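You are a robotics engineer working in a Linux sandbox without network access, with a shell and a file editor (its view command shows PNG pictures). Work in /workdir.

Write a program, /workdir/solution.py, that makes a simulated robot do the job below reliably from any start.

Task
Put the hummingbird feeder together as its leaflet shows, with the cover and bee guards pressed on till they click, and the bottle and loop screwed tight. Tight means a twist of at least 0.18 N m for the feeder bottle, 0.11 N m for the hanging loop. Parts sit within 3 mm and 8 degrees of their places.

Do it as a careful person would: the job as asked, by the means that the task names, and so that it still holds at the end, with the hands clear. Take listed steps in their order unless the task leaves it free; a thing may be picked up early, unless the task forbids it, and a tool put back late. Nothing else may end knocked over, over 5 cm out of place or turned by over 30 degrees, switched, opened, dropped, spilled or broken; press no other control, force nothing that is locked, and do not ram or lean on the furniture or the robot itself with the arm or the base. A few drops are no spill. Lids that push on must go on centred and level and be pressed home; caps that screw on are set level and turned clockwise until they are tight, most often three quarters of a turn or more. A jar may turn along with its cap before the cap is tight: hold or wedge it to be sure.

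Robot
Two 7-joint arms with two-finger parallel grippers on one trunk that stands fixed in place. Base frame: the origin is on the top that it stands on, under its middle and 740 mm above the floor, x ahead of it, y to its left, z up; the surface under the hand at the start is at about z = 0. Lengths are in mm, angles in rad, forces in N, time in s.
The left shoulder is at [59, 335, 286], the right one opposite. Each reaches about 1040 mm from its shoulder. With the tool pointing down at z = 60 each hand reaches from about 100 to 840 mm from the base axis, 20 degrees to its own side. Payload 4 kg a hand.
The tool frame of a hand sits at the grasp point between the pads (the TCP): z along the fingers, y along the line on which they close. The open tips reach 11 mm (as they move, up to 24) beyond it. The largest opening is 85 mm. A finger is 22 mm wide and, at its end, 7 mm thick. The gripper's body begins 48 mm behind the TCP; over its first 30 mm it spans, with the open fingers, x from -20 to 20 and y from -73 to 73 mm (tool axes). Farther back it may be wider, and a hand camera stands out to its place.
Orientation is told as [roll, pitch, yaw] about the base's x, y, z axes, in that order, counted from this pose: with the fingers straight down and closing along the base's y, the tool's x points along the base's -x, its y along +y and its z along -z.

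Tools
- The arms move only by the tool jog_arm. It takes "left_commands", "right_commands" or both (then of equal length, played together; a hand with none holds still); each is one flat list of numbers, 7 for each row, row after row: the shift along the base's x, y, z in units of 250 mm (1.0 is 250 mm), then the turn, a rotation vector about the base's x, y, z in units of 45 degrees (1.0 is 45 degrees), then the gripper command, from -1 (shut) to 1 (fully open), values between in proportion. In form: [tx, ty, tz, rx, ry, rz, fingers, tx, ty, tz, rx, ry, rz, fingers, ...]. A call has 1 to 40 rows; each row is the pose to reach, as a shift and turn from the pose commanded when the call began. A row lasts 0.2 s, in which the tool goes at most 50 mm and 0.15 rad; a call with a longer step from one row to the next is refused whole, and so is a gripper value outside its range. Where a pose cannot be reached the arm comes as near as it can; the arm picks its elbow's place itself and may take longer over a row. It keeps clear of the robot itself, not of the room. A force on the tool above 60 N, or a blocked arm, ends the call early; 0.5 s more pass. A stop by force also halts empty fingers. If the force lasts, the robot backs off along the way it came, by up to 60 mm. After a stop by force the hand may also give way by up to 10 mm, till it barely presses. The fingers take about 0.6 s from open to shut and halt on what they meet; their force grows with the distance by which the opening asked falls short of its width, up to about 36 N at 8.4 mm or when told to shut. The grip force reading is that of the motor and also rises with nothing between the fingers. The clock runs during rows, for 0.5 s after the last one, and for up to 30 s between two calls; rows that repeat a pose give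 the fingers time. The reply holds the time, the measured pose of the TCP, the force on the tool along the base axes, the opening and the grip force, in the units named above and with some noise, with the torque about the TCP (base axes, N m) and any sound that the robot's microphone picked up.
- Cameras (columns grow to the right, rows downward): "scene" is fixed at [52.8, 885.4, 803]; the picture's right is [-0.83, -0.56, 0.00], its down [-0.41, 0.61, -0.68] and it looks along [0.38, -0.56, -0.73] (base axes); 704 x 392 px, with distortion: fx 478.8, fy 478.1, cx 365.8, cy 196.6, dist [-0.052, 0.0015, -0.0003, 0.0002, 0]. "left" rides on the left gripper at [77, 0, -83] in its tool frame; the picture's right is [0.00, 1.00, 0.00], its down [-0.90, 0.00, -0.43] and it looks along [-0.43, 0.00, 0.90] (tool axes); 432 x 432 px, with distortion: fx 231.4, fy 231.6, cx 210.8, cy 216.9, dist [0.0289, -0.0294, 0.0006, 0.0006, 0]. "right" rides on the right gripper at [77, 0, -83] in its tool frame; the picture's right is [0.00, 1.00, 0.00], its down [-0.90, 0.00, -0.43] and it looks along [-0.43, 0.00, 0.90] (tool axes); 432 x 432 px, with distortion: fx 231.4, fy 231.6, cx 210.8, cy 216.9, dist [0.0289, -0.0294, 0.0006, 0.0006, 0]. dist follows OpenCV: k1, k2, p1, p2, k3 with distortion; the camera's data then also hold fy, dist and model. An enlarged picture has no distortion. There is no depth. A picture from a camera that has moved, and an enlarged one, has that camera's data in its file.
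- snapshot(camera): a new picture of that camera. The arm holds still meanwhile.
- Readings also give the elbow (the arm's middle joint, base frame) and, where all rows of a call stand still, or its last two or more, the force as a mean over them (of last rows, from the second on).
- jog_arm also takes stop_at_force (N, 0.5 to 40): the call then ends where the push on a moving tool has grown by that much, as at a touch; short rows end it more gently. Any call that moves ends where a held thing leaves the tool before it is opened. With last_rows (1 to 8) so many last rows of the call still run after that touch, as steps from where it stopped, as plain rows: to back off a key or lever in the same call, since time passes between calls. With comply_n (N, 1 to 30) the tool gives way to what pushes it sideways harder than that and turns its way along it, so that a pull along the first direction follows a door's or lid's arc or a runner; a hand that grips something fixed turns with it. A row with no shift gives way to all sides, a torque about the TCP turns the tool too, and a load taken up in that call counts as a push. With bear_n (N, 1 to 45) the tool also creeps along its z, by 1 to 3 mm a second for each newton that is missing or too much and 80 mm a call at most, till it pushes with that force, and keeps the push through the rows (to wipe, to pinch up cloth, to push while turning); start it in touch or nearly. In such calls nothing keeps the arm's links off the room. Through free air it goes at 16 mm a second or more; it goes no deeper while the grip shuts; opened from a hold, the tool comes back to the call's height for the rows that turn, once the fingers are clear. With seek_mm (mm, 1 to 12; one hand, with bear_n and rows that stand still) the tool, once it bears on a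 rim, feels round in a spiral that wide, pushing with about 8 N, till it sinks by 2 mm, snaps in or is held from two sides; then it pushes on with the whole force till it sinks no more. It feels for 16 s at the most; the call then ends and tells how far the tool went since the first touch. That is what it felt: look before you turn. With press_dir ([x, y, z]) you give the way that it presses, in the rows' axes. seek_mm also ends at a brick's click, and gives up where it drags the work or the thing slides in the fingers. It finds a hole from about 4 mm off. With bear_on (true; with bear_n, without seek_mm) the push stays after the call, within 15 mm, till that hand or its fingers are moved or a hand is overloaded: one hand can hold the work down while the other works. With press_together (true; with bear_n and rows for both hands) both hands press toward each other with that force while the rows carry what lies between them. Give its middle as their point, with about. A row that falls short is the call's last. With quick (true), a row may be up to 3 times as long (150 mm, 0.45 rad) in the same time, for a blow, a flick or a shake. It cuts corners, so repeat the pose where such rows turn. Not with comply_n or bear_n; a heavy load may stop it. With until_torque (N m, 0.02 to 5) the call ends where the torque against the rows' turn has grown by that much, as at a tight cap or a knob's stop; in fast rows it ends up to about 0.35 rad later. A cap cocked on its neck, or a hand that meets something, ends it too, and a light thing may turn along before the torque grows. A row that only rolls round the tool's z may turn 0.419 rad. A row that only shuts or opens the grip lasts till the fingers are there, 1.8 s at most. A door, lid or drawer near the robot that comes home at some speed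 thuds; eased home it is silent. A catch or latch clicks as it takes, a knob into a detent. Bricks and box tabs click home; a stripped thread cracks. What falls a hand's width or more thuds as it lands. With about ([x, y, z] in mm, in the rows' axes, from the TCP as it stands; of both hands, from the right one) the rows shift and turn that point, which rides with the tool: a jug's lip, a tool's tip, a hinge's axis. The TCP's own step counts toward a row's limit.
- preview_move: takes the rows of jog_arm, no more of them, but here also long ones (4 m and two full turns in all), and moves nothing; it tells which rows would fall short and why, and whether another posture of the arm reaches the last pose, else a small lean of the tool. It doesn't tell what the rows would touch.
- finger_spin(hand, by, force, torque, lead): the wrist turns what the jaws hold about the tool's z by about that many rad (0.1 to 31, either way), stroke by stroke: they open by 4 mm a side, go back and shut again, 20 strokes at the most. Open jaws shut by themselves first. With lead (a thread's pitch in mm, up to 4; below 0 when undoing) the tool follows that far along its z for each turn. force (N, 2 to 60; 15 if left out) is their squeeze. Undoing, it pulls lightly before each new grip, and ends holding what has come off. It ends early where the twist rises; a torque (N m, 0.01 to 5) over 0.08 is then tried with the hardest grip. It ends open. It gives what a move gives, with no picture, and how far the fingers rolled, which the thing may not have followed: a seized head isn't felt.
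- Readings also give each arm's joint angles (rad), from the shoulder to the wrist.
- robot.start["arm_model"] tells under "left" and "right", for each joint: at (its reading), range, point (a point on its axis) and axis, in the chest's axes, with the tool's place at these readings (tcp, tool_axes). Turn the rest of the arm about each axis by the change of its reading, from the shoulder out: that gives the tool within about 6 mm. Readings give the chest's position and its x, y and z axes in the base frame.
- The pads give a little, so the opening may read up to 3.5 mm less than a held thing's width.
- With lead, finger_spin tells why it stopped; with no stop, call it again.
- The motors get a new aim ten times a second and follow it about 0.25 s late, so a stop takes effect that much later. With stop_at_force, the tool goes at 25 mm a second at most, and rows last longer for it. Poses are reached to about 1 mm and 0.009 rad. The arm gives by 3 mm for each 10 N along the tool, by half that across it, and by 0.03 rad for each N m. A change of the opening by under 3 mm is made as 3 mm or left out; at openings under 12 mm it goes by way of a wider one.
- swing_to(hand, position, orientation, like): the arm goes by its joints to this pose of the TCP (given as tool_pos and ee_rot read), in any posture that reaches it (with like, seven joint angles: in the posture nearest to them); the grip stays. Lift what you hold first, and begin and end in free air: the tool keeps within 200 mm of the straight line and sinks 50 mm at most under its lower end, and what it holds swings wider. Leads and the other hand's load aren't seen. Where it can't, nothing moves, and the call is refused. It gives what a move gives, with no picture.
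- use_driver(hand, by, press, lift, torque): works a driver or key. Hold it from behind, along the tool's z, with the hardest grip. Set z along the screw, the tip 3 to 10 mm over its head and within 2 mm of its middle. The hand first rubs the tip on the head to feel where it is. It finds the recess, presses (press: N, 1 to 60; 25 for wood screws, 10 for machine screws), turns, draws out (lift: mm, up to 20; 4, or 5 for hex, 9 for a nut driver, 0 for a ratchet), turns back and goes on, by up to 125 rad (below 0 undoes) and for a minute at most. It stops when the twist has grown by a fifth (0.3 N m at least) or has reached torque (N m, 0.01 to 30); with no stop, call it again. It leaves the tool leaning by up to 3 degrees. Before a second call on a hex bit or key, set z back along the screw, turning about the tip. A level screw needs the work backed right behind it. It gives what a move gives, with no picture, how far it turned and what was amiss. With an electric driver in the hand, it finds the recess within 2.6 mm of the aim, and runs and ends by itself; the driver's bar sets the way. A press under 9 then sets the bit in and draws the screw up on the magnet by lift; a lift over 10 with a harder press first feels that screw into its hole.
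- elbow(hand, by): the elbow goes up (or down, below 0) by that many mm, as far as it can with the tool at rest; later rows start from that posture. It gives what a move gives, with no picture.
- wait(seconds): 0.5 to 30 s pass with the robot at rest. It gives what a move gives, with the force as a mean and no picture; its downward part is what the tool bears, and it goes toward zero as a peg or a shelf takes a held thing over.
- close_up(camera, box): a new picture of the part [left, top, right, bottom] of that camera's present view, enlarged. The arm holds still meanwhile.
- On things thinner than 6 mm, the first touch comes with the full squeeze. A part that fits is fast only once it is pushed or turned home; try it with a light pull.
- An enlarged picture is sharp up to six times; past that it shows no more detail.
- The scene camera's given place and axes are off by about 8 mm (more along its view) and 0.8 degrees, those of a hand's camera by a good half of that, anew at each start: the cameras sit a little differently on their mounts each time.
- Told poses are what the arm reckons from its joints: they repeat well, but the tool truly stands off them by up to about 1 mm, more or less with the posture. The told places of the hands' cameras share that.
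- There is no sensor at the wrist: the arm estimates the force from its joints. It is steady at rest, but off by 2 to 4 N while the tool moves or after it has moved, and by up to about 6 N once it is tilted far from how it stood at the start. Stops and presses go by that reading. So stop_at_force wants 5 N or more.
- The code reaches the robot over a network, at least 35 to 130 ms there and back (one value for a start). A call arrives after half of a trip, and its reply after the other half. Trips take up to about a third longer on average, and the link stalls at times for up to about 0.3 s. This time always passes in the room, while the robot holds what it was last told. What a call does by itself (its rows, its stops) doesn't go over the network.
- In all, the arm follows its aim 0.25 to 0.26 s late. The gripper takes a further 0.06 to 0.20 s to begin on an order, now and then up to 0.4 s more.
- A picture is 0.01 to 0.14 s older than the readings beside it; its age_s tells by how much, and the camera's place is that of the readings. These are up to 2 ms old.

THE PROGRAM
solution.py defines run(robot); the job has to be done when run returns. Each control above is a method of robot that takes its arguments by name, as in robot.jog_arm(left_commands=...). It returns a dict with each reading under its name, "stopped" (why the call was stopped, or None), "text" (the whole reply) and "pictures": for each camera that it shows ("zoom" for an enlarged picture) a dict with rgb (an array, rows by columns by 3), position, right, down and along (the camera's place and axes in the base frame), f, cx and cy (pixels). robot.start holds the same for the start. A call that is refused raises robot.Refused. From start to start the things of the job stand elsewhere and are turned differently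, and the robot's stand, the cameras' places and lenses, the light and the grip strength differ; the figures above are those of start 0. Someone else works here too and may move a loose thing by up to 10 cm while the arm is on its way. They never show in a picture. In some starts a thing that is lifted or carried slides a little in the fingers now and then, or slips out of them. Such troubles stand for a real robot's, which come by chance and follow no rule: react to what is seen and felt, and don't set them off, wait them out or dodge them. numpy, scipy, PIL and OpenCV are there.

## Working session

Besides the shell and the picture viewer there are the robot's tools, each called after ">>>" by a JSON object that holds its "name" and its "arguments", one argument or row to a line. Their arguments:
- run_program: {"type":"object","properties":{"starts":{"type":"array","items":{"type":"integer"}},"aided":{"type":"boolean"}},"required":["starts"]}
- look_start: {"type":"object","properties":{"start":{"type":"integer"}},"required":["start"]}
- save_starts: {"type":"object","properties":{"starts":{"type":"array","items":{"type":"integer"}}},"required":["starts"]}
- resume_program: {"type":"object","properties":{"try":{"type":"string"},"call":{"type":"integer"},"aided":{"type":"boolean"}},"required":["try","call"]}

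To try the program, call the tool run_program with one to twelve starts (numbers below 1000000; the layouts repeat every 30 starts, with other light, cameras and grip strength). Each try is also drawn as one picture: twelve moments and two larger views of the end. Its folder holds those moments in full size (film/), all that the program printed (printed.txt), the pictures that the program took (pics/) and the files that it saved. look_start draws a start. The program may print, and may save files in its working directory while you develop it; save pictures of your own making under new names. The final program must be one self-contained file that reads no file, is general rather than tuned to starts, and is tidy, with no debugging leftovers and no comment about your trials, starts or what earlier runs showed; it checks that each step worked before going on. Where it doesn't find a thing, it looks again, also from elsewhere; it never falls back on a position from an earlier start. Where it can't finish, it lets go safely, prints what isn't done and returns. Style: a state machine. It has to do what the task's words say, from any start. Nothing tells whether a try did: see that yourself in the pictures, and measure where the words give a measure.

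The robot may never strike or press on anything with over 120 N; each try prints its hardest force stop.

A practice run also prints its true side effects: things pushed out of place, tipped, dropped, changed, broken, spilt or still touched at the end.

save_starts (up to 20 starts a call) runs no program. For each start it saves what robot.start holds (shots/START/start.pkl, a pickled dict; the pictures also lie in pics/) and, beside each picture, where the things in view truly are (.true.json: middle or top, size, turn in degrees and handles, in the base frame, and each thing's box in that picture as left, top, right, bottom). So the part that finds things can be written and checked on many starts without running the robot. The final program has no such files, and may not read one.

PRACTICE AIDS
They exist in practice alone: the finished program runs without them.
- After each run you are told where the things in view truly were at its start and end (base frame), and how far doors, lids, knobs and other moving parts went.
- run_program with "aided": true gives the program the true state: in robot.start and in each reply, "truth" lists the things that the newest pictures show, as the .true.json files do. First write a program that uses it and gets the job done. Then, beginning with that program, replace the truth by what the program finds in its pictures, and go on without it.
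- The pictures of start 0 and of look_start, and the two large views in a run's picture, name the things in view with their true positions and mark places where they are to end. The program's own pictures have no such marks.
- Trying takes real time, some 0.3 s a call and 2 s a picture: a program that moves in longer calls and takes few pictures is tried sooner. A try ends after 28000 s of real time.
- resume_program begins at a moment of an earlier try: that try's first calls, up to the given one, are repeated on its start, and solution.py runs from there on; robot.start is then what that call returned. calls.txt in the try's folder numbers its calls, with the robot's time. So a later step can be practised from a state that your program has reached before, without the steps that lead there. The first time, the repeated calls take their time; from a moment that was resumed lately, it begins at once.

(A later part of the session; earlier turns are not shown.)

>>> {"name": "run_program", "arguments": {
  "starts": [0],
  "aided": true
}}

```text
start 0: the program ran to its end; ended at 935 s after 647 calls; force stops 0; side effects: none; picture: runs/028_start0/film.png
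truly, at the start (base frame, mm): feeder basin middle [289.0, 342.0, 12.0], turned -92.0 degrees; perch ring middle [263.0, 168.0, 12.0], turned -84.0 degrees; feeder flower middle [351.0, 486.0, 5.0], turned -149.0 degrees; feeder flower middle [408.0, 285.0, 5.0], turned -116.0 degrees; feeder flower middle [521.0, 35.0, 5.0], turned 140.0 degrees; feeder flower middle [542.0, 130.0, 5.0], turned 59.0 degrees; ant moat middle [479.0, 519.0, 11.0], turned -110.0 degrees; feeder cover middle [196.0, 485.0, 17.0], turned -93.0 degrees; bee guard middle [406.0, 542.0, 7.0], turned 133.0 degrees; bee guard middle [406.0, 386.0, 7.0], turned -103.0 degrees; bee guard middle [496.0, 330.0, 7.0], turned 160.0 degrees; bee guard middle [382.0, 170.0, 7.0], turned -14.0 degrees; feeder bottle middle [407.0, 631.0, 28.0], turned 27.0 degrees; hanging loop middle [461.0, 219.0, 10.0], turned 10.0 degrees; feeder leaflet middle [634.0, 460.0, 133.0], turned -90.0 degrees; sealing ring middle [385.0, -20.0, 5.0], turned -90.0 degrees
truly, at the end (base frame, mm): perch ring middle [435.0, 387.0, 26.0], turned 159.0 degrees; feeder flower middle [474.0, 375.0, 33.0], turned 88.0 degrees; feeder flower middle [421.0, 347.0, 33.0], turned -135.0 degrees; feeder flower middle [395.0, 400.0, 33.0], turned 107.0 degrees; feeder flower middle [447.0, 426.0, 33.0], turned 100.0 degrees; ant moat middle [434.0, 387.0, 160.0], turned -12.0 degrees; feeder cover middle [435.0, 387.0, 34.0], turned 161.0 degrees; bee guard middle [474.0, 374.0, 42.0], turned -38.0 degrees; bee guard middle [448.0, 426.0, 42.0], turned -62.0 degrees; bee guard middle [422.0, 348.0, 42.0], turned 112.0 degrees; bee guard middle [396.0, 400.0, 42.0], turned -40.0 degrees; feeder bottle middle [435.0, 387.0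, 110.0], turned 167.0 degrees; hanging loop middle [435.0, 387.0, 192.0], turned 34.0 degrees; feeder leaflet middle [634.0, 460.0, 133.0], turned -90.0 degrees
truly, parts that move: spinner crank turns from 0 (shut) to 360 (open) degrees: 0 at the start, 0 to 0 on the way, 0 at the end
[414 573s] the bottle is tight at 0.39 N m
[521 758s] tighten: the right hand cannot get at the feeder
[543 784s] tighten: the right hand cannot get at the feeder
[552 797s] tighten: the hanging loop is not where it was
[635 914s] the hanging loop is tight at 0.25 N m
[647 935s] the feeder is put together
```

```bash
cd /workdir; ls runs/028_start0 | head -12; cat runs/028_start0/printed.txt | tail -12; grep -nE "^==|>>|site|calibrated" runs/028_start0/log.txt | cut -c1-150 | tr '\n' ';' | cut -c1-5000
```

```text
calls.txt
data.pkl
film
film.png
fit_0092_001.jpg
fit_0107_002.jpg
fit_0123_003.jpg
fit_0126_004.jpg
fit_0134_005.jpg
fit_0142_006.jpg
fit_0151_007.jpg
fit_0154_008.jpg
[414 573s] the bottle is tight at 0.39 N m
[521 758s] tighten: the right hand cannot get at the feeder
[543 784s] tighten: the right hand cannot get at the feeder
[552 797s] tighten: the hanging loop is not where it was
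[635 914s] the hanging loop is tight at 0.25 N m
[647 935s] the feeder is put together
1:== START None real 0;3:== SURVEY None real 5;37:== CALIBRATE None real 67;69:   calibrated True [-6.3  0.3  0.7] [-3.4  1.3  5.5] offset [-0.2  0.7  0.1];84:== CHOOSE None real 151;85:   site [404. 390.   0.] ['bee guard'];86:== CLEAR_SITE bee guard real 152;108:== CHOOSE bee guard real 190;109:== FETCH basin real 190;119:== LAY_BASIN basin real 199;129:== CONFIRM basin real 210;135:>> the basin is in place;136:== CHOOSE basin real 212;137:== FETCH cover real 212;147:== MOUNT cover real 220;159:== PRESS cover real 233;171:>> the cover has clicked;172:== CONFIRM cover real 244;178:>> the cover is in place;179:== CHOOSE cover real 245;180:== FETCH perch ring real 245;190:== MOUNT perch ring real 256;202:== CONFIRM perch ring real 269;209:>> the perch ring is in place;210:== CHOOSE perch ring real 271;211:== FETCH flower real 271;221:== MOUNT flower real 279;233:== CONFIRM flower real 292;240:>> the flower is in place;241:== CHOOSE flower real 293;242:== FETCH flower real 293;252:== MOUNT flower real 304;264:== CONFIRM flower real 318;271:>> the flower is in place;272:== CHOOSE flower real 319;273:== FETCH flower real 319;283:== MOUNT flower real 330;295:== CONFIRM flower real 347;302:>> the flower is in place;303:== CHOOSE flower real 349;304:== FETCH flower real 349;314:== MOUNT flower real 359;327:== CONFIRM flower real 374;334:>> the flower is in place;335:== CHOOSE flower real 376;336:== FETCH bee guard real 376;347:== MOUNT bee guard real 386;368:== PRESS bee guard real 421;374:>> the bee guard has clicked;375:== CONFIRM bee guard real 431;381:>> the bee guard is in place;382:== CHOOSE bee guard real 433;383:== FETCH bee guard real 433;393:== MOUNT bee guard real 441;402:== PRESS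 bee guard real 450;410:>> the bee guard has clicked;411:== CONFIRM bee guard real 464;417:>> the bee guard is in place;418:== CHOOSE bee guard real 466;419:== FETCH bee guard real 466;429:== MOUNT bee guard real 474;438:== PRESS bee guard real 483;444:>> the bee guard has clicked;445:== CONFIRM bee guard real 492;451:>> the bee guard is in place;452:== CHOOSE bee guard real 493;453:== FETCH bee guard real 493;463:== MOUNT bee guard real 502;482:== PRESS bee guard real 526;490:>> the bee guard has clicked;491:== CONFIRM bee guard real 540;497:>> the bee guard is in place;498:== CHOOSE bee guard real 541;499:== FETCH bottle real 541;517:== CHOOSE bottle real 572;518:== FETCH bottle real 572;529:== MOUNT bottle real 582;543:== SCREW bottle real 601;562:== TIGHTEN bottle real 696;593:>> the bottle is tight at 0.39 N m;602:== CONFIRM bottle real 816;610:>> the bottle is in place;611:== CHOOSE bottle real 820;612:== FETCH ant moat real 820;622:== MOUNT ant moat real 830;641:== CONFIRM ant moat real 859;648:>> the ant moat is in place;649:== CHOOSE ant moat real 860;650:== FETCH hanging loop real 860;668:== CHOOSE hanging loop real 886;669:== FETCH hanging loop real 886;679:== MOUNT hanging loop real 895;690:== SCREW hanging loop real 913;723:== TIGHTEN hanging loop real 1058;749:>> tighten: the right hand cannot get at the feeder;750:== RECOVER hanging loop real 1101;754:== CHOOSE hanging loop real 1107;755:== TIGHTEN hanging loop real 1107;789:>> tighten: the right hand cannot get at the feeder;790:== RECOVER hanging loop real 1157;794:== CHOOSE hanging loop real 1164;795:== TIGHTEN hanging loop real 1164;804:>> tighten: the hanging loop is not where it was;805:== RECOVER hanging loop real 1172;806:== SURVEY hanging loop real 1172;827:== CHOOSE hanging loop real 1220;828:==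 TIGHTEN hanging loop real 1220;901:>> the hanging loop is tight at 0.25 N m;910:== CONFIRM hanging loop real 1412;917:>> the hanging loop is in place;918:== CHOOSE hanging loop real 1414;919:== FINISH hanging loop real 1414;921:>> the feeder is put together;
```

View /workdir/runs/028_start0/film.png

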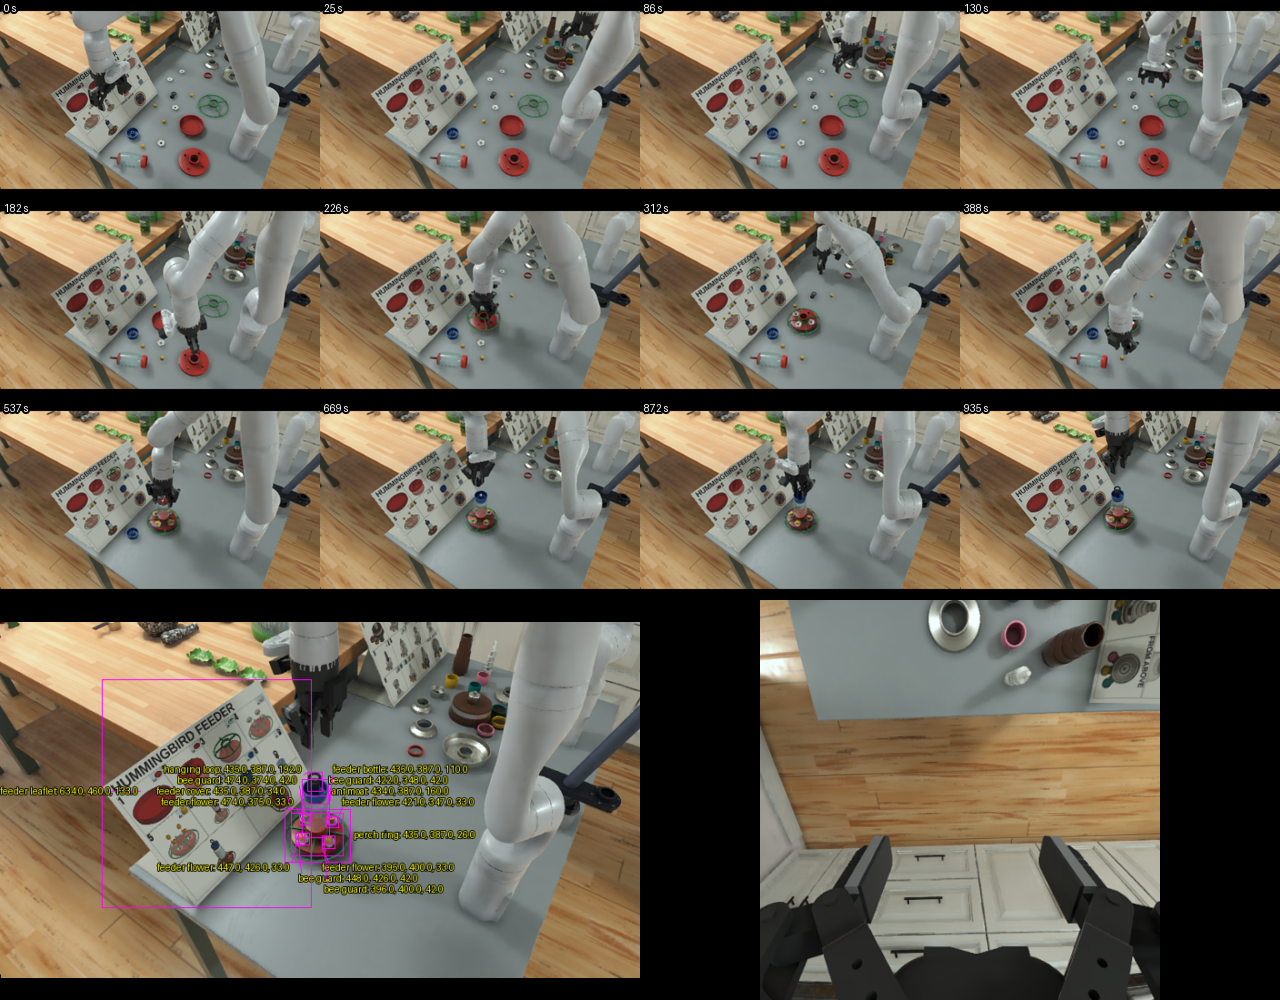

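```bash
cd /workdir; sed -n '85,240p' runs/028_start0/log.txt | grep -v "^== CHOOSE" | cut -c1-190
```

```text
   site [404. 390.   0.] ['bee guard']
== CLEAR_SITE bee guard real 152
  #86 preview left hand would fall short: row 25, 26, 27 (row 25: joint 6, 7 at its end (1 is at the shoulder); short by 1.0 mm and 0.471 rad; another posture of the arm reaches the last pos
  #87 preview left hand would fall short: row 25, 26, 27 (row 25: joint 6, 7 at its end (1 is at the shoulder); short by 1.0 mm and 0.419 rad; another posture of the arm reaches the last pos
  #88 preview left hand would fall short: row 25, 26, 27, 28, 29, 30 (row 25: joint 6, 7 at its end (1 is at the shoulder); short by 1.0 mm and 0.367 rad; another posture of the arm reaches 
  #89 preview left hand would fall short: row 25, 26, 27, 28 (row 25: joint 6, 7 at its end (1 is at the shoulder); short by 1.0 mm and 0.314 rad; another posture of the arm reaches the last
  #91 t135 l jog 24  [406.1, 385.3, 88.2] F [-0.4, 0.6, -1.6] g 30.8 left joints allow a turn about the tool's z of: [3.142, -5.411]
   reached left [406.  386.   30.4] twist -4.35 lean -0 cost 0.0
   fit #92.1 sup 0.99 len 66 reach 8 [405.5 387.    0. ] moved [-0.5  1.   0. ] yaw -0.0 doubt 0.05 0.05 0.000 0.0s
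   located bee guard [405.5 387.    7. ] yaw -0 T [406.0, 386.0, 7.0] d=[ 0.5 -1.   0. ] yaw -103.0 tilt 0 z [0.0, 14.0]
  #94 t136 l jog 2  [405.7, 386.6, 88.0] F [0.0, 1.2, -1.4] g 30.8 left joints allow a turn about the tool's z of: [3.142, -5.411]
   reached left [405.5 387.   30.4] twist -4.35 lean -0 cost 0.0
  #95 t137 l jog 2  [405.4, 385.9, 72.1] F [0.0, 0.3, -0.5] g 30.8 left joints allow a turn about the tool's z of: [3.142, -5.411]
  #96 t141 l jog 14 {'stop_at_force': 8} [405.6, 386.5, 30.0] F [1.1, -0.5, -0.1] g 30.8 left joints allow a turn about the tool's z of: [3.142, -5.411]
  #97 t142 l jog 3  [405.5, 386.4, 30.0] F [1.4, -0.1, -0.2] g 14.8 left joints allow a turn about the tool's z of: [3.142, -5.411]
  #99 t145 l jog 12  [307.9, 541.5, 79.8] F [0.3, 0.9, -1.9] g 14.8 left joints allow a turn about the tool's z of: [3.665, -5.061]
   reached left [307.8 542.1  30.1] twist -3.85 lean 0 cost 0.5
  #100 t146 l jog 2  [308.4, 541.5, 52.0] F [1.0, 1.1, -0.8] g 14.8 left joints allow a turn about the tool's z of: [3.665, -5.061]
  #101 t150 l jog 14 {'stop_at_force': 6} [308.3, 541.6, 30.0] F [0.2, 0.5, -0.2] g 14.8 left joints allow a turn about the tool's z of: [3.665, -5.061] stopped in row 14 (left hand): the fo
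     foot [308.3 542.3   0. ]
  #102 t151 l jog 2  [308.4, 541.7, 30.0] F [0.4, 0.6, -0.5] g 14.8 left joints allow a turn about the tool's z of: [3.665, -5.061]
  #103 t152 l jog 3  [308.4, 541.7, 30.0] F [0.4, 0.5, -0.7] g 31.2 left joints allow a turn about the tool's z of: [3.665, -5.061]
  #104 t153 l jog 2  [308.0, 540.7, 75.4] F [0.2, -0.2, -0.1] g 31.2 left joints allow a turn about the tool's z of: [3.665, -5.061]
== FETCH basin real 190
  #106 t157 l jog 16  [339.4, 341.0, 142.4] F [0.8, 1.4, 0.9] g 24.4 left joints allow a turn about the tool's z of: [3.142, -4.712]
   reached left [339.5 342.   37.4] twist -4.75 lean -0 cost 0.0
   fit #107.2 sup 0.83 len 291 reach 8 [288.1 343.    0. ] moved [2.1 1.  0. ] yaw -0.0 doubt 0.05 0.06 0.000 0.0s
   located basin [288.1 343.   12. ] yaw -0 T [289.0, 342.0, 12.0] d=[ 0.9 -1.   0. ] yaw -92.0 tilt 0 z [0.0, 24.0]
  #109 t158 l jog 2  [341.3, 342.3, 142.4] F [0.5, 0.8, 1.1] g 24.4 left joints allow a turn about the tool's z of: [3.142, -4.712]
   reached left [341.6 343.   37.4] twist -4.76 lean -0 cost 0.0
  #110 t159 l jog 3  [342.0, 342.6, 79.1] F [1.0, 1.2, -0.1] g 24.4 left joints allow a turn about the tool's z of: [2.793, -6.109]
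  #111 t162 l jog 14 {'stop_at_force': 8} [341.9, 342.0, 37.1] F [0.5, 0.4, 0.3] g 24.4 left joints allow a turn about the tool's z of: [2.793, -5.934]
  #112 t164 l jog 3  [342.0, 342.0, 37.8] F [1.2, 0.7, 2.5] g 4.8 left joints allow a turn about the tool's z of: [2.793, -5.934]
== LAY_BASIN basin real 199
  #114 t166 l jog 7  [458.4, 389.3, 87.8] F [0.0, 0.3, -1.3] g 4.0 left joints allow a turn about the tool's z of: [2.443, -5.934]
  #115 t168 l elb 0 {'hand': 'left', 'by': 300} [458.1, 389.0, 87.3] F [-0.1, 0.1, -1.0] g 4.0 left hand out of reach, approached as far as the arm can: row 1
   reached left [457.9 389.8  37.9] twist -4.86 lean -0 cost 0.0
  #116 t169 l jog 2  [458.1, 389.3, 59.0] F [0.6, -0.3, -0.3] g 4.0 left joints allow a turn about the tool's z of: [2.443, -5.934]
  #117 t172 l jog 13 {'stop_at_force': 6} [458.4, 389.0, 37.8] F [0.0, 0.0, 2.1] g 4.8 left joints allow a turn about the tool's z of: [2.443, -5.934] stopped in row 13 (left hand): the forc
     foot [403.7 390.    0.9]
  #118 t173 l jog 2  [458.1, 389.0, 38.6] F [0.5, -0.1, 1.4] g 4.8 left joints allow a turn about the tool's z of: [2.443, -5.934]
  #119 t174 l jog 3  [457.9, 389.1, 37.7] F [0.5, 0.1, -0.6] g 24.0 left joints allow a turn about the tool's z of: [2.443, -5.934]
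  #120 t175 l jog 2  [457.6, 389.0, 82.8] F [-0.3, 0.6, 0.2] g 24.0 left joints allow a turn about the tool's z of: [2.443, -5.934]
== CONFIRM basin real 210
  #122 t177 l jog 5  [403.6, 389.8, 83.6] F [0.3, 0.0, -0.3] g 40.0 left joints allow a turn about the tool's z of: [2.443, -5.934]
   reached left [403.7 390.   49. ] twist -4.88 lean -0 cost 0.0
   fit #123.3 sup 0.79 len 248 reach 6 [405.1 389.2   0. ] moved [ 1.4 -0.8  0. ] yaw -0.0 doubt 0.06 0.09 0.000 0.0s
   feeder [405.1 389.2   0. ] yaw -0.0 T [406.0, 389.0, 12.0] d=[ 0.9 -0.2  0. ] yaw -92.0 tilt 0 z [0.0, 24.0]
   last basin T [406.0, 389.0, 12.0] d=[ 0.9 -0.2  0. ] yaw -92.0 tilt 0 z [0.0, 24.0]
>> the basin is in place
== FETCH cover real 212
  #125 t182 l jog 21  [212.5, 497.3, 148.5] F [0.9, -0.3, 0.6] g 54.0 left joints allow a turn about the tool's z of: [3.142, -4.887]
   reached left [198.8 484.8  41.2] twist -3.20 lean -10 cost 0.3
   fit #126.4 sup 1.00 len 514 reach 8 [196.  485.7   0. ] moved [0.  3.7 0. ] yaw -3.1 doubt 0.04 0.05 0.004 0.1s
   located cover [196.  485.7  16.5] yaw -3 T [196.0, 485.0, 17.0] d=[-0.  -0.7  0.5] yaw -93.0 tilt 0 z [0.0, 33.0]
  #128 t183 l jog 2  [213.1, 500.3, 148.3] F [0.4, -1.1, -0.3] g 54.0 left joints allow a turn about the tool's z of: [3.142, -4.887]
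   reached left [198.9 488.4  41.2] twist -3.26 lean -10 cost 0.3
  #129 t184 l jog 3  [204.2, 492.4, 82.3] F [-1.2, 0.7, -0.3] g 54.0 left joints allow a turn about the tool's z of: [4.712, -4.887]
  #130 t188 l jog 14 {'stop_at_force': 8} [199.3, 487.4, 40.1] F [0.2, 0.6, -0.4] g 54.0 left joints allow a turn about the tool's z of: [4.712, -4.887]
  #131 t189 l jog 3  [199.3, 487.4, 40.2] F [0.2, 0.6, -0.5] g 38.8 left joints allow a turn about the tool's z of: [4.712, -4.887]
== MOUNT cover real 220
  #133 t192 l jog 10  [347.6, 331.0, 109.6] F [0.9, 0.4, -1.4] g 38.8 left joints allow a turn about the tool's z of: [5.236, -3.84]
   reached left [407.8 392.   57.3] twist -2.54 lean -10 cost 0.0
   fit #134.5 sup 0.86 len 183 reach 6 [404.6 389.6   0. ] moved [-0.5  0.4  0. ] yaw -0.0 doubt 0.13 0.13 0.000 0.0s
   feeder [404.6 389.6   0. ] yaw -0.0 T [406.0, 389.0, 12.0] d=[ 1.4 -0.6  0. ] yaw -92.0 tilt 0 z [0.0, 24.0]
   held T [345.0, 328.0, 86.0] d=[ 0.3 -1.   0.1] yaw -90.0 tilt 0 z [69.0, 102.0]
  #135 t193 l jog 4  [408.2, 392.2, 69.2] F [-1.0, -0.6, -0.4] g 38.8 left joints allow a turn about the tool's z of: [4.712, -3.665]
  #136 t196 l jog 9 {'stop_at_force': 6} [407.7, 391.6, 58.7] F [-0.7, -0.1, 1.2] g 38.8 left joints allow a turn about the tool's z of: [4.712, -3.665] stopped in row 9 (left hand): the for
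     foot [404.9 389.6  18.5]
  #137 t197 l jog 2  [407.7, 391.5, 58.7] F [-0.7, -0.2, 1.0] g 38.8 left joints allow a turn about the tool's z of: [4.712, -3.665]
  #138 t198 l jog 3  [407.7, 391.5, 58.6] F [-0.6, -0.2, 0.6] g 46.0 left joints allow a turn about the tool's z of: [4.712, -3.665]
  #139 t200 l jog 3  [407.7, 391.8, 108.6] F [0.1, -1.4, -1.1] g 46.0 left joints allow a turn about the tool's z of: [4.887, -3.84]
== PRESS cover real 233
  #141 t201 l jog 3  [405.3, 388.5, 109.7] F [0.9, 0.3, -1.1] g 28.8 left joints allow a turn about the tool's z of: [4.887, -3.665]
   reached left [404.9 389.6  73.7] twist -2.53 lean -0 cost 0.0
   fit #142.6 sup 1.00 len 492 reach 6 [404.4 389.4   0. ] moved [-0.4 -0.2  0. ] yaw 0.0 doubt 0.08 0.07 0.006 0.0s
   feeder [404.4 389.4   0. ] yaw 0.0 T [405.0, 389.0, 35.0] d=[ 0.6 -0.4  1.5] yaw -90.0 tilt 0 z [18.0, 51.0]
   last cover T [405.0, 389.0, 35.0] d=[ 0.6 -0.4  1.5] yaw -90.0 tilt 0 z [18.0, 51.0]
  #143 t202 l jog 2  [404.7, 388.9, 87.6] F [-0.2, 0.4, -0.2] g 28.8 left joints allow a turn about the tool's z of: [4.887, -3.665]
  #144 t204 l jog 6 {'stop_at_force': 7.0} [404.6, 388.4, 74.7] F [0.4, -0.2, 0.7] g 28.8 left joints allow a turn about the tool's z of: [4.887, -3.665] stopped in row 6 (left hand): the fo
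  #145 t205 l jog 5 {'bear_n': 22} [404.8, 388.5, 73.1] F [-3.3, -2.6, 22.1] g 30.0 left joints allow a turn about the tool's z of: [4.887, -3.665] heard: snap
  #146 t206 l jog 2  [404.7, 388.7, 73.3] F [-0.6, -0.2, 5.9] g 28.8 left joints allow a turn about the tool's z of: [4.887, -3.665]
  #147 t207 l jog 3  [404.7, 388.6, 73.3] F [-0.6, -0.2, 5.6] g 28.8 left joints allow a turn about the tool's z of: [4.887, -3.665]
  #148 t208 l jog 3  [404.2, 388.9, 121.2] F [-0.1, 0.5, -0.4] g 28.8 left joints allow a turn about the tool's z of: [4.887, -3.665]
>> the cover has clicked
== CONFIRM cover real 244
  #150 t210 l jog 2  [404.3, 388.6, 109.8] F [0.2, 0.7, -0.1] g 40.0 left joints allow a turn about the tool's z of: [4.887, -3.665]
   reached left [404.4 389.4  75. ] twist -2.53 lean -0 cost 0.0
   fit #151.7 sup 1.00 len 504 reach 6 [404.4 389.7   0. ] moved [0.  0.3 0. ] yaw 0.1 doubt 0.05 0.05 0.005 0.0s
   feeder [404.4 389.7   0. ] yaw 0.1 T [405.0, 389.0, 34.0] d=[ 0.6 -0.7  0.5] yaw -90.0 tilt 0 z [17.0, 50.0]
   last cover T [405.0, 389.0, 34.0] d=[ 0.6 -0.7  0.5] yaw -90.0 tilt 0 z [17.0, 50.0]
>> the cover is in place
== FETCH perch ring real 245
  #153 t214 l jog 21  [261.8, 167.4, 162.9] F [1.0, 0.8, -0.2] g 62.0 left joints allow a turn about the tool's z of: [3.84, -4.014]
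   reached left [262.  168.   39.1] twist -4.04 lean -0 cost 0.0
   fit #154.8 sup 0.94 len 1241 reach 8 [262.6 169.    0. ] moved [0.6 1.  0. ] yaw 5.8 doubt 0.04 0.03 0.001 0.3s
   located perch ring [262.6 169.   12. ] yaw 6 T [263.0, 168.0, 12.0] d=[ 0.4 -1.   0. ] yaw -84.0 tilt 0 z [0.0, 24.0]
  #156 t216 l jog 2  [262.8, 168.1, 163.8] F [0.2, -0.3, -0.3] g 62.0 left joints allow a turn about the tool's z of: [4.014, -3.84]
   reached left [262.6 169.   39.1] twist -3.94 lean -0 cost 0.0
  #157 t217 l jog 3  [262.2, 168.9, 80.8] F [0.2, 0.1, -0.7] g 62.0 left joints allow a turn about the tool's z of: [3.665, -5.411]
  #158 t220 l jog 14 {'stop_at_force': 8} [262.8, 168.5, 38.1] F [0.7, -0.7, -0.4] g 62.0 left joints allow a turn about the tool's z of: [3.665, -5.236]
  #159 t222 l jog 3  [262.6, 168.5, 38.4] F [0.7, -0.6, -0.5] g 48.8 left joints allow a turn about the tool's z of: [3.665, -5.236]
== MOUNT perch ring real 256
  #161 t225 l jog 11  [404.6, 389.7, 104.3] F [-0.1, 0.1, -1.0] g 48.8 left joints allow a turn about the tool's z of: [2.618, -6.109]
   reached left [404.4 390.   52.5] twist -4.88 lean -0 cost 0.0
   fit #162.9 sup 0.99 len 297 reach 6 [404.5 389.8   0. ] moved [0.1 0.  0. ] yaw 0.2 doubt 0.07 0.07 0.006 0.0s
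   feeder [404.5 389.8   0. ] yaw 0.2 T [405.0, 389.0, 34.0] d=[ 0.5 -0.8  0.5] yaw -90.0 tilt 0 z [17.0, 50.0]
   held T [404.0, 390.0, 78.0] d=[-0.4 -0.2  0.1] yaw -90.0 tilt 0 z [66.0, 90.0]
  #163 t226 l jog 3  [404.3, 389.4, 78.5] F [0.0, 0.6, -0.1] g 48.8 left joints allow a turn about the tool's z of: [2.443, -5.934]
  #164 t229 l jog 14 {'stop_at_force': 6} [405.2, 389.1, 58.3] F [0.0, 0.6, -0.3] g 48.8 left joints allow a turn about the tool's z of: [2.443, -5.934]
     foot [404.9 389.6  19.9]
  #165 t230 l jog 2  [405.2, 389.1, 58.4] F [-0.1, 0.6, -0.2] g 48.8 left joints allow a turn about the tool's z of: [2.443, -5.934]
  #166 t232 l jog 3  [405.3, 389.1, 58.4] F [-0.1, 0.6, 0.0] g 56.0 left joints allow a turn about the tool's z of: [2.443, -5.934]
  #167 t233 l jog 3  [405.3, 389.2, 108.8] F [-0.2, 0.4, -1.2] g 56.0 left joints allow a turn about the tool's z of: [2.618, -6.109]
== CONFIRM perch ring real 269
  #169 t234 l jog 2  [404.8, 388.4, 98.2] F [0.4, 0.1, 0.0] g 56.0 left joints allow a turn about the tool's z of: [2.618, -6.109]
   reached left [404.5 389.8  63. ] twist -4.88 lean -0 cost 0.0
   fit #170.10 sup 0.90 len 549 reach 6 [404.8 389.8   0. ] moved [ 0.2 -0.   0. ] yaw 0.1 doubt 0.05 0.06 0.004 0.0s
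   feeder [404.8 389.8   0. ] yaw 0.1 T [405.0, 389.0, 34.0] d=[ 0.2 -0.8  0.5] yaw -90.0 tilt 0 z [17.0, 50.0]
   last perch ring T [405.0, 389.0, 26.0] d=[ 0.2 -0.8 -0. ] yaw -90.0 tilt 0 z [14.0, 38.0]
   fit #170.11 sup 0.79 len 891 reach 5 [405.  389.6  14. ] moved [ 0.2 -0.2  0. ] yaw 0.0 doubt 0.04 0.04 0.001 0.0s
>> the perch ring is in place
== FETCH flower real 271
  #172 t236 l jog 6  [408.2, 285.6, 92.2] F [-0.2, 1.3, 0.0] g 44.0 left joints allow a turn about the tool's z of: [2.793, -5.76]
   reached left [408.  286.   27.6] twist -4.59 lean -0 cost 0.0
   fit #173.12 sup 0.99 len 120 reach 8 [407.6 286.9   0. ] moved [-0.4  0.9  0. ] yaw 64.3 doubt 0.04 0.04 0.009 0.0s
   located flower [407.6 286.9   5. ] yaw 64 T [408.0, 285.0, 5.0] d=[ 0.4 -1.9  0. ] yaw -116.0 tilt 0 z [0.0, 10.0]
  #175 t237 l jog 2  [407.6, 286.3, 92.5] F [-0.2, 1.0, -0.2] g 44.0 left joints allow a turn about the tool's z of: [2.793, -5.76]
   reached left [407.6 286.9  27.6] twist -4.59 lean -0 cost 0.0
  #176 t238 l jog 2  [406.7, 285.8, 68.9] F [-0.1, -0.3, -0.6] g 44.0 left joints allow a turn about the tool's z of: [2.793, -5.76]
  #177 t241 l jog 14 {'stop_at_force': 8} [408.5, 286.5, 27.8] F [0.5, -0.4, 0.1] g 44.0 left joints allow a turn about the tool's z of: [2.793, -5.76]
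  #178 t243 l jog 3  [408.5, 286.5, 27.9] F [0.7, -0.6, 0.3] g 30.0 left joints allow a turn about the tool's z of: [2.793, -5.76]
== MOUNT flower real 279
  #180 t247 l jog 16  [418.4, 389.2, 94.2] F [0.1, -0.4, 0.5] g 30.0 left joints allow a turn about the tool's z of: [4.014, -4.363]
   reached left [445.5 389.8  56. ] twist -3.29 lean 0 cost 0.0
   fit #181.13 sup 0.71 len 301 reach 6 [404.3 390.1   0. ] moved [-0.5  0.4  0. ] yaw 0.1 doubt 0.08 0.06 0.005 0.0s
   feeder [404.3 390.1   0. ] yaw 0.1 T [405.0, 389.0, 34.0] d=[ 0.7 -1.1  0.5] yaw -90.0 tilt 0 z [17.0, 50.0]
   held T [419.0, 389.0, 71.0] d=[ 0.6 -1.  -0.3] yaw -26.0 tilt 0 z [66.0, 76.0]
  #182 t248 l jog 3  [445.6, 389.9, 72.5] F [-0.3, 0.9, 0.3] g 30.0 left joints allow a turn about the tool's z of: [4.014, -4.363]
  #183 t250 l jog 9 {'stop_at_force': 6} [445.5, 389.3, 60.1] F [-0.3, -0.1, -0.4] g 30.0 left joints allow a turn about the tool's z of: [4.014, -4.363]
     foot [445.6 390.1  32.2]
  #184 t251 l jog 2  [445.5, 389.4, 60.3] F [-0.2, 0.1, -0.5] g 30.0 left joints allow a turn about the tool's z of: [4.014, -4.363]
  #185 t253 l jog 3  [445.5, 389.4, 60.3] F [-0.2, -0.2, -0.4] g 36.8 left joints allow a turn about the tool's z of: [4.014, -4.363]
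  #186 t254 l jog 3  [445.4, 389.5, 110.5] F [1.1, 1.3, -0.4] g 36.8 left joints allow a turn about the tool's z of: [4.014, -4.363]
== CONFIRM flower real 292
  #188 t255 l jog 2  [445.3, 389.4, 97.8] F [0.2, 0.9, 0.5] g 40.0 left joints allow a turn about the tool's z of: [4.014, -4.363]
   reached left [445.3 390.2  63. ] twist -3.30 lean -0 cost 0.0
   fit #189.14 sup 0.84 len 465 reach 6 [404.6 390.    0. ] moved [ 0.3 -0.1  0. ] yaw 0.1 doubt 0.06 0.05 0.004 0.0s
   feeder [404.6 390.    0. ] yaw 0.1 T [405.0, 389.0, 34.0] d=[ 0.4 -1.   0.5] yaw -90.0 tilt 0 z [17.0, 50.0]
   last flower T [447.0, 388.0, 33.0] d=[ 1.4 -2.1 -0. ] yaw -26.0 tilt 0 z [28.0, 38.0]
   fit #189.15 sup 0.85 len 103 reach 5 [445.6 389.5  28. ] moved [ 0.1 -0.6  0. ] yaw 10.6 doubt 0.10 0.10 0.021 0.0s
>> the flower is in place
```

```bash
cd /workdir; f() { sed -E 's/(left|right) joints allow a turn about the tool.s z of: /J/; s/stopped in row ([0-9]+) \((left|right) hand\): the force.*/STOP\1/; s/\{.stop_at_force.: [0-9.]+\}/sf/' | cut -c1-200; }; sed -n '347,374p;463,490p;499,602p' runs/028_start0/log.txt | f
```

```text
== MOUNT bee guard real 386
  #258 t338 l jog 10  [417.7, 388.8, 96.7] F [-0.1, -0.5, 0.4] g 14.8 J[4.014, -4.363]
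   reached left [445.7 389.8  65.3] twist -3.29 lean -0 cost 0.0
   fit #259.29 sup 0.79 len 403 reach 6 [405.  389.8   0. ] moved [0.2 0.1 0. ] yaw 0.0 doubt 0.07 0.06 0.003 0.0s
   feeder [405.  389.8   0. ] yaw 0.0 T [405.0, 389.0, 34.0] d=[-0.  -0.8  0.5] yaw -90.0 tilt 0 z [17.0, 50.0]
   held T [418.0, 389.0, 73.0] d=[ 0.1 -0.5 -0.5] yaw -154.0 tilt 0 z [66.0, 80.0]
  #260 t339 l jog 3  [445.9, 389.0, 74.9] F [-0.6, 0.4, 0.4] g 14.8 J[4.014, -4.363]
  #261 t341 l jog 7 sf [446.8, 389.2, 69.7] F [-1.2, 0.5, 0.1] g 14.8 J[4.014, -4.363] STOP7
     foot [447.  389.9  39.5]
  #262 t342 l jog 3  [447.0, 387.9, 74.8] F [-0.4, 0.8, -1.2] g 14.8 J[4.014, -4.363]
  #263 t344 l jog 7 sf [446.6, 389.1, 69.5] F [0.1, 0.4, 1.1] g 14.8 J[4.014, -4.363] STOP7
     foot [446.6 389.8  39.3]
  #264 t345 l jog 3  [446.8, 389.1, 75.4] F [0.4, 0.7, 0.0] g 14.8 J[4.014, -4.363]
  #265 t347 l jog 7 sf [446.7, 389.4, 69.7] F [0.4, 0.9, 0.8] g 14.8 J[4.014, -4.363] STOP7
     foot [446.7 390.1  39.5]
  #266 t348 l jog 3  [446.3, 390.5, 74.8] F [0.7, 1.5, -0.1] g 14.8 J[4.014, -4.363]
  #267 t350 l jog 7 sf [446.4, 390.1, 69.7] F [0.9, 0.8, 0.0] g 14.8 J[4.014, -4.363] STOP7
     foot [446.4 390.8  39.5]
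  #268 t351 l jog 3  [445.7, 389.3, 75.7] F [0.3, 0.5, -0.8] g 14.8 J[4.014, -4.363]
  #269 t354 l jog 7 sf [445.2, 389.4, 66.8] F [1.8, 0.3, -0.1] g 14.8 J[4.014, -4.363] STOP7
     foot [445.2 390.1  36.6]
== PRESS bee guard real 421
  #270 t355 l jog 5 {'bear_n': 22} [447.1, 389.6, 65.3] F [-1.7, -1.1, 21.9] g 14.0 J[4.014, -4.363] heard: snap
     foot [447.3 390.3  35.1]
  #271 t356 l jog 2  [446.1, 389.8, 65.2] F [2.0, -0.3, 5.8] g 14.0 J[4.014, -4.363]
  #272 t358 l jog 3  [445.7, 389.7, 65.2] F [1.7, 0.5, -0.5] g 30.8 J[4.014, -4.363]
  #273 t359 l jog 3  [445.4, 390.1, 112.3] F [0.6, 0.5, -0.4] g 30.8 J[4.014, -4.363]
>> the bee guard has clicked
== MOUNT bee guard real 502
  #326 preview left hand would fall short: row 26, 27, 28, 29, 30, 31, 32, 33, 34, 35 (row 26: joint 6, 7 at its end (1 is at the shoulder); short by 2.0 mm and 1.047 rad; another posture of the arm r
  #328 t422 l jog 12  [404.5, 376.1, 96.1] F [0.7, -0.4, -0.9] g 14.8 J[2.618, -5.934]
   reached left [404.3 348.4  65.6] twist -4.77 lean -0 cost 0.0
   fit #329.38 sup 0.74 len 434 reach 6 [404.6 389.9   0. ] moved [ 0.1 -0.1  0. ] yaw -0.1 doubt 0.06 0.06 0.003 0.0s
   feeder [404.6 389.9   0. ] yaw -0.1 T [405.0, 389.0, 34.0] d=[ 0.4 -0.9  0.5] yaw -90.0 tilt 0 z [17.0, 50.0]
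   held T [405.0, 376.0, 73.0] d=[ 0.6 -1.3  0.4] yaw 46.0 tilt 0 z [65.0, 80.0]
  #330 t424 l jog 3  [404.8, 347.2, 75.4] F [-0.5, -0.8, -1.1] g 14.8 J[2.618, -5.934]
  #331 t426 l jog 7 sf [405.1, 347.5, 69.6] F [-1.1, -0.8, -0.7] g 14.8 J[2.618, -5.934] STOP7
     foot [404.9 348.6  39.1]
  #332 t427 l jog 3  [406.1, 347.2, 76.0] F [-0.9, -0.5, -1.3] g 14.8 J[2.618, -5.934]
  #333 t429 l jog 7 sf [405.5, 347.7, 70.6] F [-1.2, -0.9, 0.2] g 14.8 J[2.618, -5.934] STOP6
     foot [405.3 348.8  40.1]
  #334 t430 l jog 3  [405.7, 348.7, 75.0] F [-1.0, -0.6, -0.2] g 14.8 J[2.618, -5.934]
  #335 t432 l jog 7 sf [405.0, 348.3, 70.4] F [-1.3, -0.6, 1.1] g 14.8 J[2.618, -5.934] STOP6
     foot [405.  349.6  39.9]
  #336 t433 l jog 3  [404.8, 348.6, 75.4] F [-0.4, -0.5, 0.0] g 14.8 J[2.618, -5.934]
  #337 t435 l jog 7 sf [405.2, 348.7, 67.4] F [-0.5, 0.0, 1.1] g 14.8 J[2.618, -5.934] STOP7
     foot [405.  349.9  36.9]
== PRESS bee guard real 526
  #338 t437 l jog 5 {'bear_n': 22} [405.5, 348.4, 67.0] F [-3.8, 0.6, 23.1] g 14.8 J[2.618, -5.934]
     foot [405.4 349.7  36.5]
  #339 t438 l jog 5 {'bear_n': 34} [405.4, 348.4, 64.2] F [-6.1, -0.6, 33.5] g 14.8 J[2.618, -5.934] heard: snap
     foot [405.3 349.7  33.7]
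  #340 t439 l jog 2  [405.4, 348.3, 64.2] F [0.2, 0.6, 7.3] g 14.8 J[2.618, -5.934]
  #341 t441 l jog 3  [404.9, 348.0, 64.3] F [0.2, -0.5, 0.7] g 31.2 J[2.618, -5.934]
  #342 t442 l jog 3  [405.1, 348.5, 110.9] F [0.5, -0.5, -0.1] g 31.2 J[2.618, -5.934]
>> the bee guard has clicked
== FETCH bottle real 541
  #347 t448 l jog 18  [455.8, 652.8, 125.6] F [0.2, -1.7, -0.5] g 82.4 J[3.142, -3.665]
   reached left [403.4 630.6  28. ] twist -3.44 lean -30 cost 0.1
   located bottle [406.3 631.4  28. ] yaw 27 T [407.0, 631.0, 28.0] d=[ 0.7 -0.4  0. ] yaw 27.0 tilt 90 z [0.0, 56.0]
  #350 t450 l jog 4  [446.3, 650.7, 132.2] F [0.3, -0.7, -0.6] g 82.4 J[3.316, -3.84]
   reached left [407.7 632.   28. ] twist -3.39 lean -23 cost 0.3
  #351 t451 l jog 3  [423.0, 638.7, 66.8] F [0.4, 0.1, -0.2] g 82.4 J[3.491, -4.014]
  #352 t456 l jog 15 sf [407.8, 632.0, 28.5] F [0.7, 0.1, -1.2] g 82.4 J[3.491, -4.014]
  #353 t457 l jog 3  [407.5, 631.6, 28.7] F [-0.2, -0.6, 2.4] g 55.6 J[3.491, -4.014]
  #355 t463 l jog 21  [371.6, 621.6, 123.9] F [0.5, 0.6, -2.3] g 55.6 J[1.92, -5.934]
  #356 t465 l elb 0 {'hand': 'left', 'by': 300} [371.4, 621.8, 123.7] F [0.3, -0.1, -2.1] g 55.6 left hand out of reach, approached as far as the arm can: row 1
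   reached left [371.7 622.7  73.8] twist -4.94 lean 68 cost 0.2
  #357 t466 l jog 2  [371.7, 622.2, 96.0] F [0.6, -0.2, -2.1] g 55.6 J[1.745, -5.934]
  #358 t469 l jog 14 sf [371.8, 621.9, 73.8] F [-0.6, -0.5, -1.1] g 55.6 J[1.745, -5.934] STOP14
     foot [371.9 621.9   0.1]
  #359 t470 l jog 2  [371.8, 621.9, 73.8] F [-0.6, -0.3, -1.2] g 55.6 J[1.745, -5.934]
  #360 t472 l jog 3  [371.8, 621.9, 73.7] F [-0.5, -0.2, -1.6] g 82.4 J[1.745, -5.934]
  #361 t473 l jog 2  [371.6, 622.5, 118.7] F [0.6, -0.8, -1.6] g 82.4 J[1.92, -5.934]
== CHOOSE bottle real 572
== FETCH bottle real 572
  #362 preview left hand would fall short: row 27, 28, 29, 30, 31, 32 (row 27: joint 6, 7 at its end (1 is at the shoulder); short by 2.0 mm and 1.745 rad; another posture of the arm reaches the last 
  #364 t476 l jog 14  [372.0, 621.1, 187.3] F [-0.1, 0.3, -0.4] g 76.4 J[1.92, -6.283]
   reached left [371.9 621.9 109.6] twist -5.46 lean -0 cost 0.0
   fit #365.40 sup 0.92 len 293 reach 8 [371.9 622.    0. ] moved [-0.   0.2  0. ] yaw -60.0 doubt 0.06 0.10 0.000 0.0s
   located bottle [371.9 622.   72.5] yaw -60 T [372.0, 621.0, 73.0] d=[ 0.1 -1.   0.5] yaw 121.0 tilt 0 z [0.0, 145.0]
  #367 t477 l jog 1  [372.0, 621.1, 187.3] F [0.0, 0.3, -0.5] g 76.4 J[1.92, -6.283]
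   reached left [371.9 622.  109.6] twist -5.46 lean -0 cost 0.0
  #368 t478 l jog 2  [372.4, 621.3, 151.7] F [0.4, -0.4, 0.6] g 76.4 J[1.745, -6.283]
  #369 t482 l jog 15 sf [372.2, 621.6, 109.5] F [-0.7, 0.1, 0.0] g 76.4 J[1.745, -6.283]
  #370 t483 l jog 3  [372.2, 621.6, 109.8] F [-0.9, 0.0, 0.4] g 55.2 J[1.745, -6.283]
== MOUNT bottle real 582
  #371 preview left hand would fall short: row 27, 28, 29 (row 27: joint 6, 7 at its end (1 is at the shoulder); short by 1.0 mm and 0.401 rad; another posture of the arm reaches the last pose)
  #372 preview left hand would fall short: row 26, 27, 28, 29 (row 26: joint 6, 7 at its end (1 is at the shoulder); short by 1.0 mm and 0.541 rad; another posture of the arm reaches the last pose)
  #373 preview left hand would fall short: row 27, 28 (row 27: joint 6, 7 at its end (1 is at the shoulder); short by 0.0 mm and 0.297 rad; another posture of the arm reaches the last pose)
  #374 preview left hand would fall short: row 27, 30, 31 (row 27: joint 6, 7 at its end (1 is at the shoulder); short by 1.0 mm and 0.157 rad; another posture of the arm reaches the last pose)
  #375 preview left hand would fall short: row 26, 27, 28, 29 (row 26: joint 6, 7 at its end (1 is at the shoulder); short by 2.0 mm and 0.175 rad; another posture of the arm reaches the last pose)
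  #377 t489 l jog 25  [389.5, 330.7, 175.8] F [0.1, 0.5, -0.4] g 55.2 J[5.76, -3.142]
   reached left [404.9 389.7 147.9] twist -2.00 lean 0 cost 1.2
   fit #378.41 sup 0.90 len 791 reach 6 [404.5 390.3   0. ] moved [-0.2  0.3  0. ] yaw 0.7 doubt 0.04 0.04 0.002 0.0s
   feeder [404.5 390.3   0. ] yaw 0.7 T [405.0, 389.0, 34.0] d=[ 0.5 -1.3  0.5] yaw -89.0 tilt 0 z [17.0, 50.0]
   held T [390.0, 331.0, 138.0] d=[ 0.7 -0.7 -0.5] yaw -74.0 tilt 0 z [66.0, 211.0]
  #379 t491 l jog 4  [404.6, 389.6, 164.1] F [0.4, 0.5, -0.6] g 55.2 J[5.585, -3.316]
  #380 t493 l jog 7 sf [404.5, 389.2, 155.8] F [0.0, 0.5, 0.1] g 55.2 J[5.585, -3.316] STOP7
     foot [404.3 390.6  46. ]
== SCREW bottle real 601
  #381 t494 l jog 5 {'bear_n': 8} [404.8, 388.9, 155.6] F [-1.5, 0.0, 7.4] g 55.2 J[5.585, -3.316]
     foot [404.5 390.3  45.8]
  #382 t501 l jog 15 {'bear_n': 8} [406.4, 389.3, 153.6] F [-0.2, -2.2, 7.4] g 55.2 J[1.92, -6.283]
     foot [406.4 389.5  43.8]
  #383 t502 l jog 2  [406.3, 389.4, 153.6] F [0.3, -1.9, 3.0] g 55.2 J[1.92, -6.283]
  #384 t504 l jog 3  [406.0, 389.5, 153.6] F [-0.7, -0.8, -1.4] g 76.4 J[1.92, -6.283]
  #385 t504 l jog 2  [405.3, 389.2, 151.6] F [-0.8, -0.8, -0.7] g 76.4 J[1.92, -6.283]
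  #386 t510 l jog 19  [405.3, 389.5, 152.1] F [0.5, 0.6, -0.4] g 76.4 J[6.283, -1.92]
  #387 t511 l jog 3  [405.6, 388.7, 152.3] F [-0.2, 0.4, 2.2] g 55.6 J[6.283, -1.92]
  #388 t520 l jog 19 {'bear_n': 8} [406.3, 388.6, 148.9] F [0.4, -0.3, 8.3] g 55.6 J[1.92, -6.283]
     foot [406.8 389.8  40.4]
  #389 t521 l jog 2  [406.2, 388.6, 148.9] F [1.1, -0.2, 3.8] g 55.6 J[1.92, -6.283]
  #390 t523 l jog 3  [406.0, 388.6, 148.9] F [-0.1, 0.6, -0.5] g 76.4 J[1.92, -6.283]
  #391 t524 l jog 2  [406.2, 388.7, 147.5] F [-0.1, 0.0, -0.4] g 76.4 J[1.92, -6.283]
  #392 t529 l jog 19  [406.0, 388.9, 147.4] F [0.9, 0.7, -1.1] g 76.4 J[6.283, -1.92]
  #393 t530 l jog 3  [406.1, 389.0, 147.5] F [0.9, 0.7, -1.0] g 56.0 J[6.283, -1.92]
  #394 t537 l jog 16 {'bear_n': 8} [406.3, 389.4, 144.8] F [-2.2, 0.6, 8.9] g 56.0 J[2.793, -5.934]
     foot [405.9 390.7  37.7]
== TIGHTEN bottle real 696
  #395 t538 l jog 2  [406.3, 389.4, 144.8] F [-0.7, 1.0, 2.0] g 56.0 J[2.793, -5.934]
  #396 t540 l jog 3  [406.3, 389.3, 143.9] F [-0.3, 0.9, -0.5] g 76.8 J[2.793, -5.934]
  #397 t541 l jog 2  [405.7, 390.3, 144.9] F [-0.2, 0.7, -1.1] g 76.8 J[2.967, -5.934]
  #398 t544 l jog 13  [406.0, 389.1, 145.1] F [0.0, 0.2, -0.9] g 76.8 J[6.109, -2.618]
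  #399 t546 l jog 3  [406.0, 389.5, 145.2] F [-0.4, 0.7, -0.8] g 55.2 J[6.109, -2.618]
   fit #400.42 sup 0.92 len 394 reach 6 [405.5 390.3   0. ] moved [ 0.  -0.2  0. ] yaw -3.8 doubt 0.06 0.06 0.002 0.3s
   feeder [405.5 390.3   0. ] yaw -3.8 T [406.0, 389.0, 34.0] d=[ 0.5 -1.3  0.5] yaw -94.0 tilt 0 z [17.0, 50.0]
   held T [406.0, 389.0, 111.0] d=[ 0.5 -1.4  0.8] yaw -80.0 tilt 0 z [38.0, 183.0]
  #402 t556 r jog 40  [394.8, 238.1, 117.1] F [-0.9, 0.4, 2.0] g 25.6 J[6.283, -1.92]
  #403 t557 r jog 1  [395.1, 239.5, 117.1] F [-0.7, 0.2, 1.9] g 25.6 J[6.283, -1.92]
   reached right [401.7 333.3  61.4] twist -2.73 lean 60 cost 0.0
  #404 t559 r jog 3  [399.6, 297.6, 82.9] F [-0.8, -1.6, 3.0] g 25.6 Rm None J[6.283, -1.92]
  #405 t562 r jog 15 sf [401.9, 334.5, 61.2] F [-0.8, -0.9, 3.0] g 25.6 Rm None J[6.283, -1.92]
  #406 t564 r jog 3  [402.1, 334.4, 61.2] F [-0.8, -1.0, 3.2] g 14.8 Rm [-0.8, -0.97, 3.14] J[6.283, -1.92]
  #407 t565 l jog 2 {'bear_n': 15} [406.1, 389.5, 145.2] F [-4.3, -1.5, 17.7] g 55.2 Rm [-0.61, -0.82, 3.09] J[6.109, -2.618]
     foot [405.4 390.3  37.7]
  #408 t566 l jog 3 {'bear_n': 15} [406.3, 390.1, 145.0] F [-1.9, -0.8, 14.9] g 55.2 Rm [-0.93, 0.4, 3.51] J[6.109, -2.618]
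     foot [405.7 391.   37.5]
  #409 t567 l jog 3 {'bear_n': 15} [407.5, 389.5, 145.2] F [0.0, -1.7, 14.6] g 55.2 Rm [-4.28, -0.54, 3.51] J[5.934, -2.618]
     foot [407.1 390.3  37.7]
  #410 t568 l jog 3 {'bear_n': 15} [408.5, 389.6, 145.3] F [2.4, -2.5, 14.0] g 55.2 Rm [-5.02, -1.18, 2.91] J[5.934, -2.793]
     foot [408.1 390.4  37.8]
  #411 t569 l jog 3 {'bear_n': 15} [408.8, 389.7, 145.2] F [4.0, -1.8, 13.3] g 55.2 Rm [-6.2, -1.49, 2.82] J[5.934, -2.793]
     foot [408.8 390.5  37.7]
  #412 t570 l jog 3 {'bear_n': 15} [409.3, 389.3, 145.1] F [5.1, -1.8, 13.2] g 55.2 Rm [-7.16, -1.99, 3.26] J[5.934, -2.793]
     foot [409.7 389.9  37.6]
  #413 t572 l jog 3 {'bear_n': 15} [409.9, 388.7, 145.0] F [5.8, -3.2, 15.2] g 55.2 Rm [-8.64, -1.16, 3.67] J[5.76, -2.967]
     foot [410.3 389.7  37.5]
  #414 t573 l jog 3 {'bear_n': 15} [411.0, 389.1, 145.0] F [6.0, -5.1, 15.4] g 55.2 Rm [-10.24, -0.72, 2.17] J[5.585, -2.967]
     foot [411.6 389.8  37.5]
>> the bottle is tight at 0.39 N m
  #415 t574 l jog 2  [410.3, 389.8, 145.7] F [7.3, -2.4, 2.1] g 55.2 Rm None J[5.76, -2.967]
  #416 t576 l jog 3  [414.4, 389.1, 146.1] F [0.5, -0.1, -0.9] g 76.0 Rm [-1.4, -0.83, 2.37] J[5.585, -2.967]
  #417 t578 l jog 3  [405.3, 389.8, 213.2] F [1.0, -0.4, -1.0] g 76.0 Rm None J[4.189, -3.142]
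  #418 t579 r jog 3  [402.6, 334.3, 61.2] F [-0.7, -0.9, 2.0] g 26.4 Rm [-0.65, -0.86, 2.01] J[6.283, -1.92]
  #419 t580 r jog 4  [396.1, 238.9, 117.3] F [-1.8, -1.5, 1.5] g 26.4 Rm None J[6.283, -1.92]
  #421 t589 r jog 40  [250.4, -649.2, 430.1] F [-0.7, -0.5, 1.6] g 85.2 J[6.283, -0.349]
  #422 t590 r jog 1  [251.3, -649.3, 430.3] F [-0.5, -0.2, 1.3] g 85.2 J[6.283, -0.349]
   reached right [ 250. -650.  430.] twist -0.57 lean -0 cost 0.0
== CONFIRM bottle real 816
```

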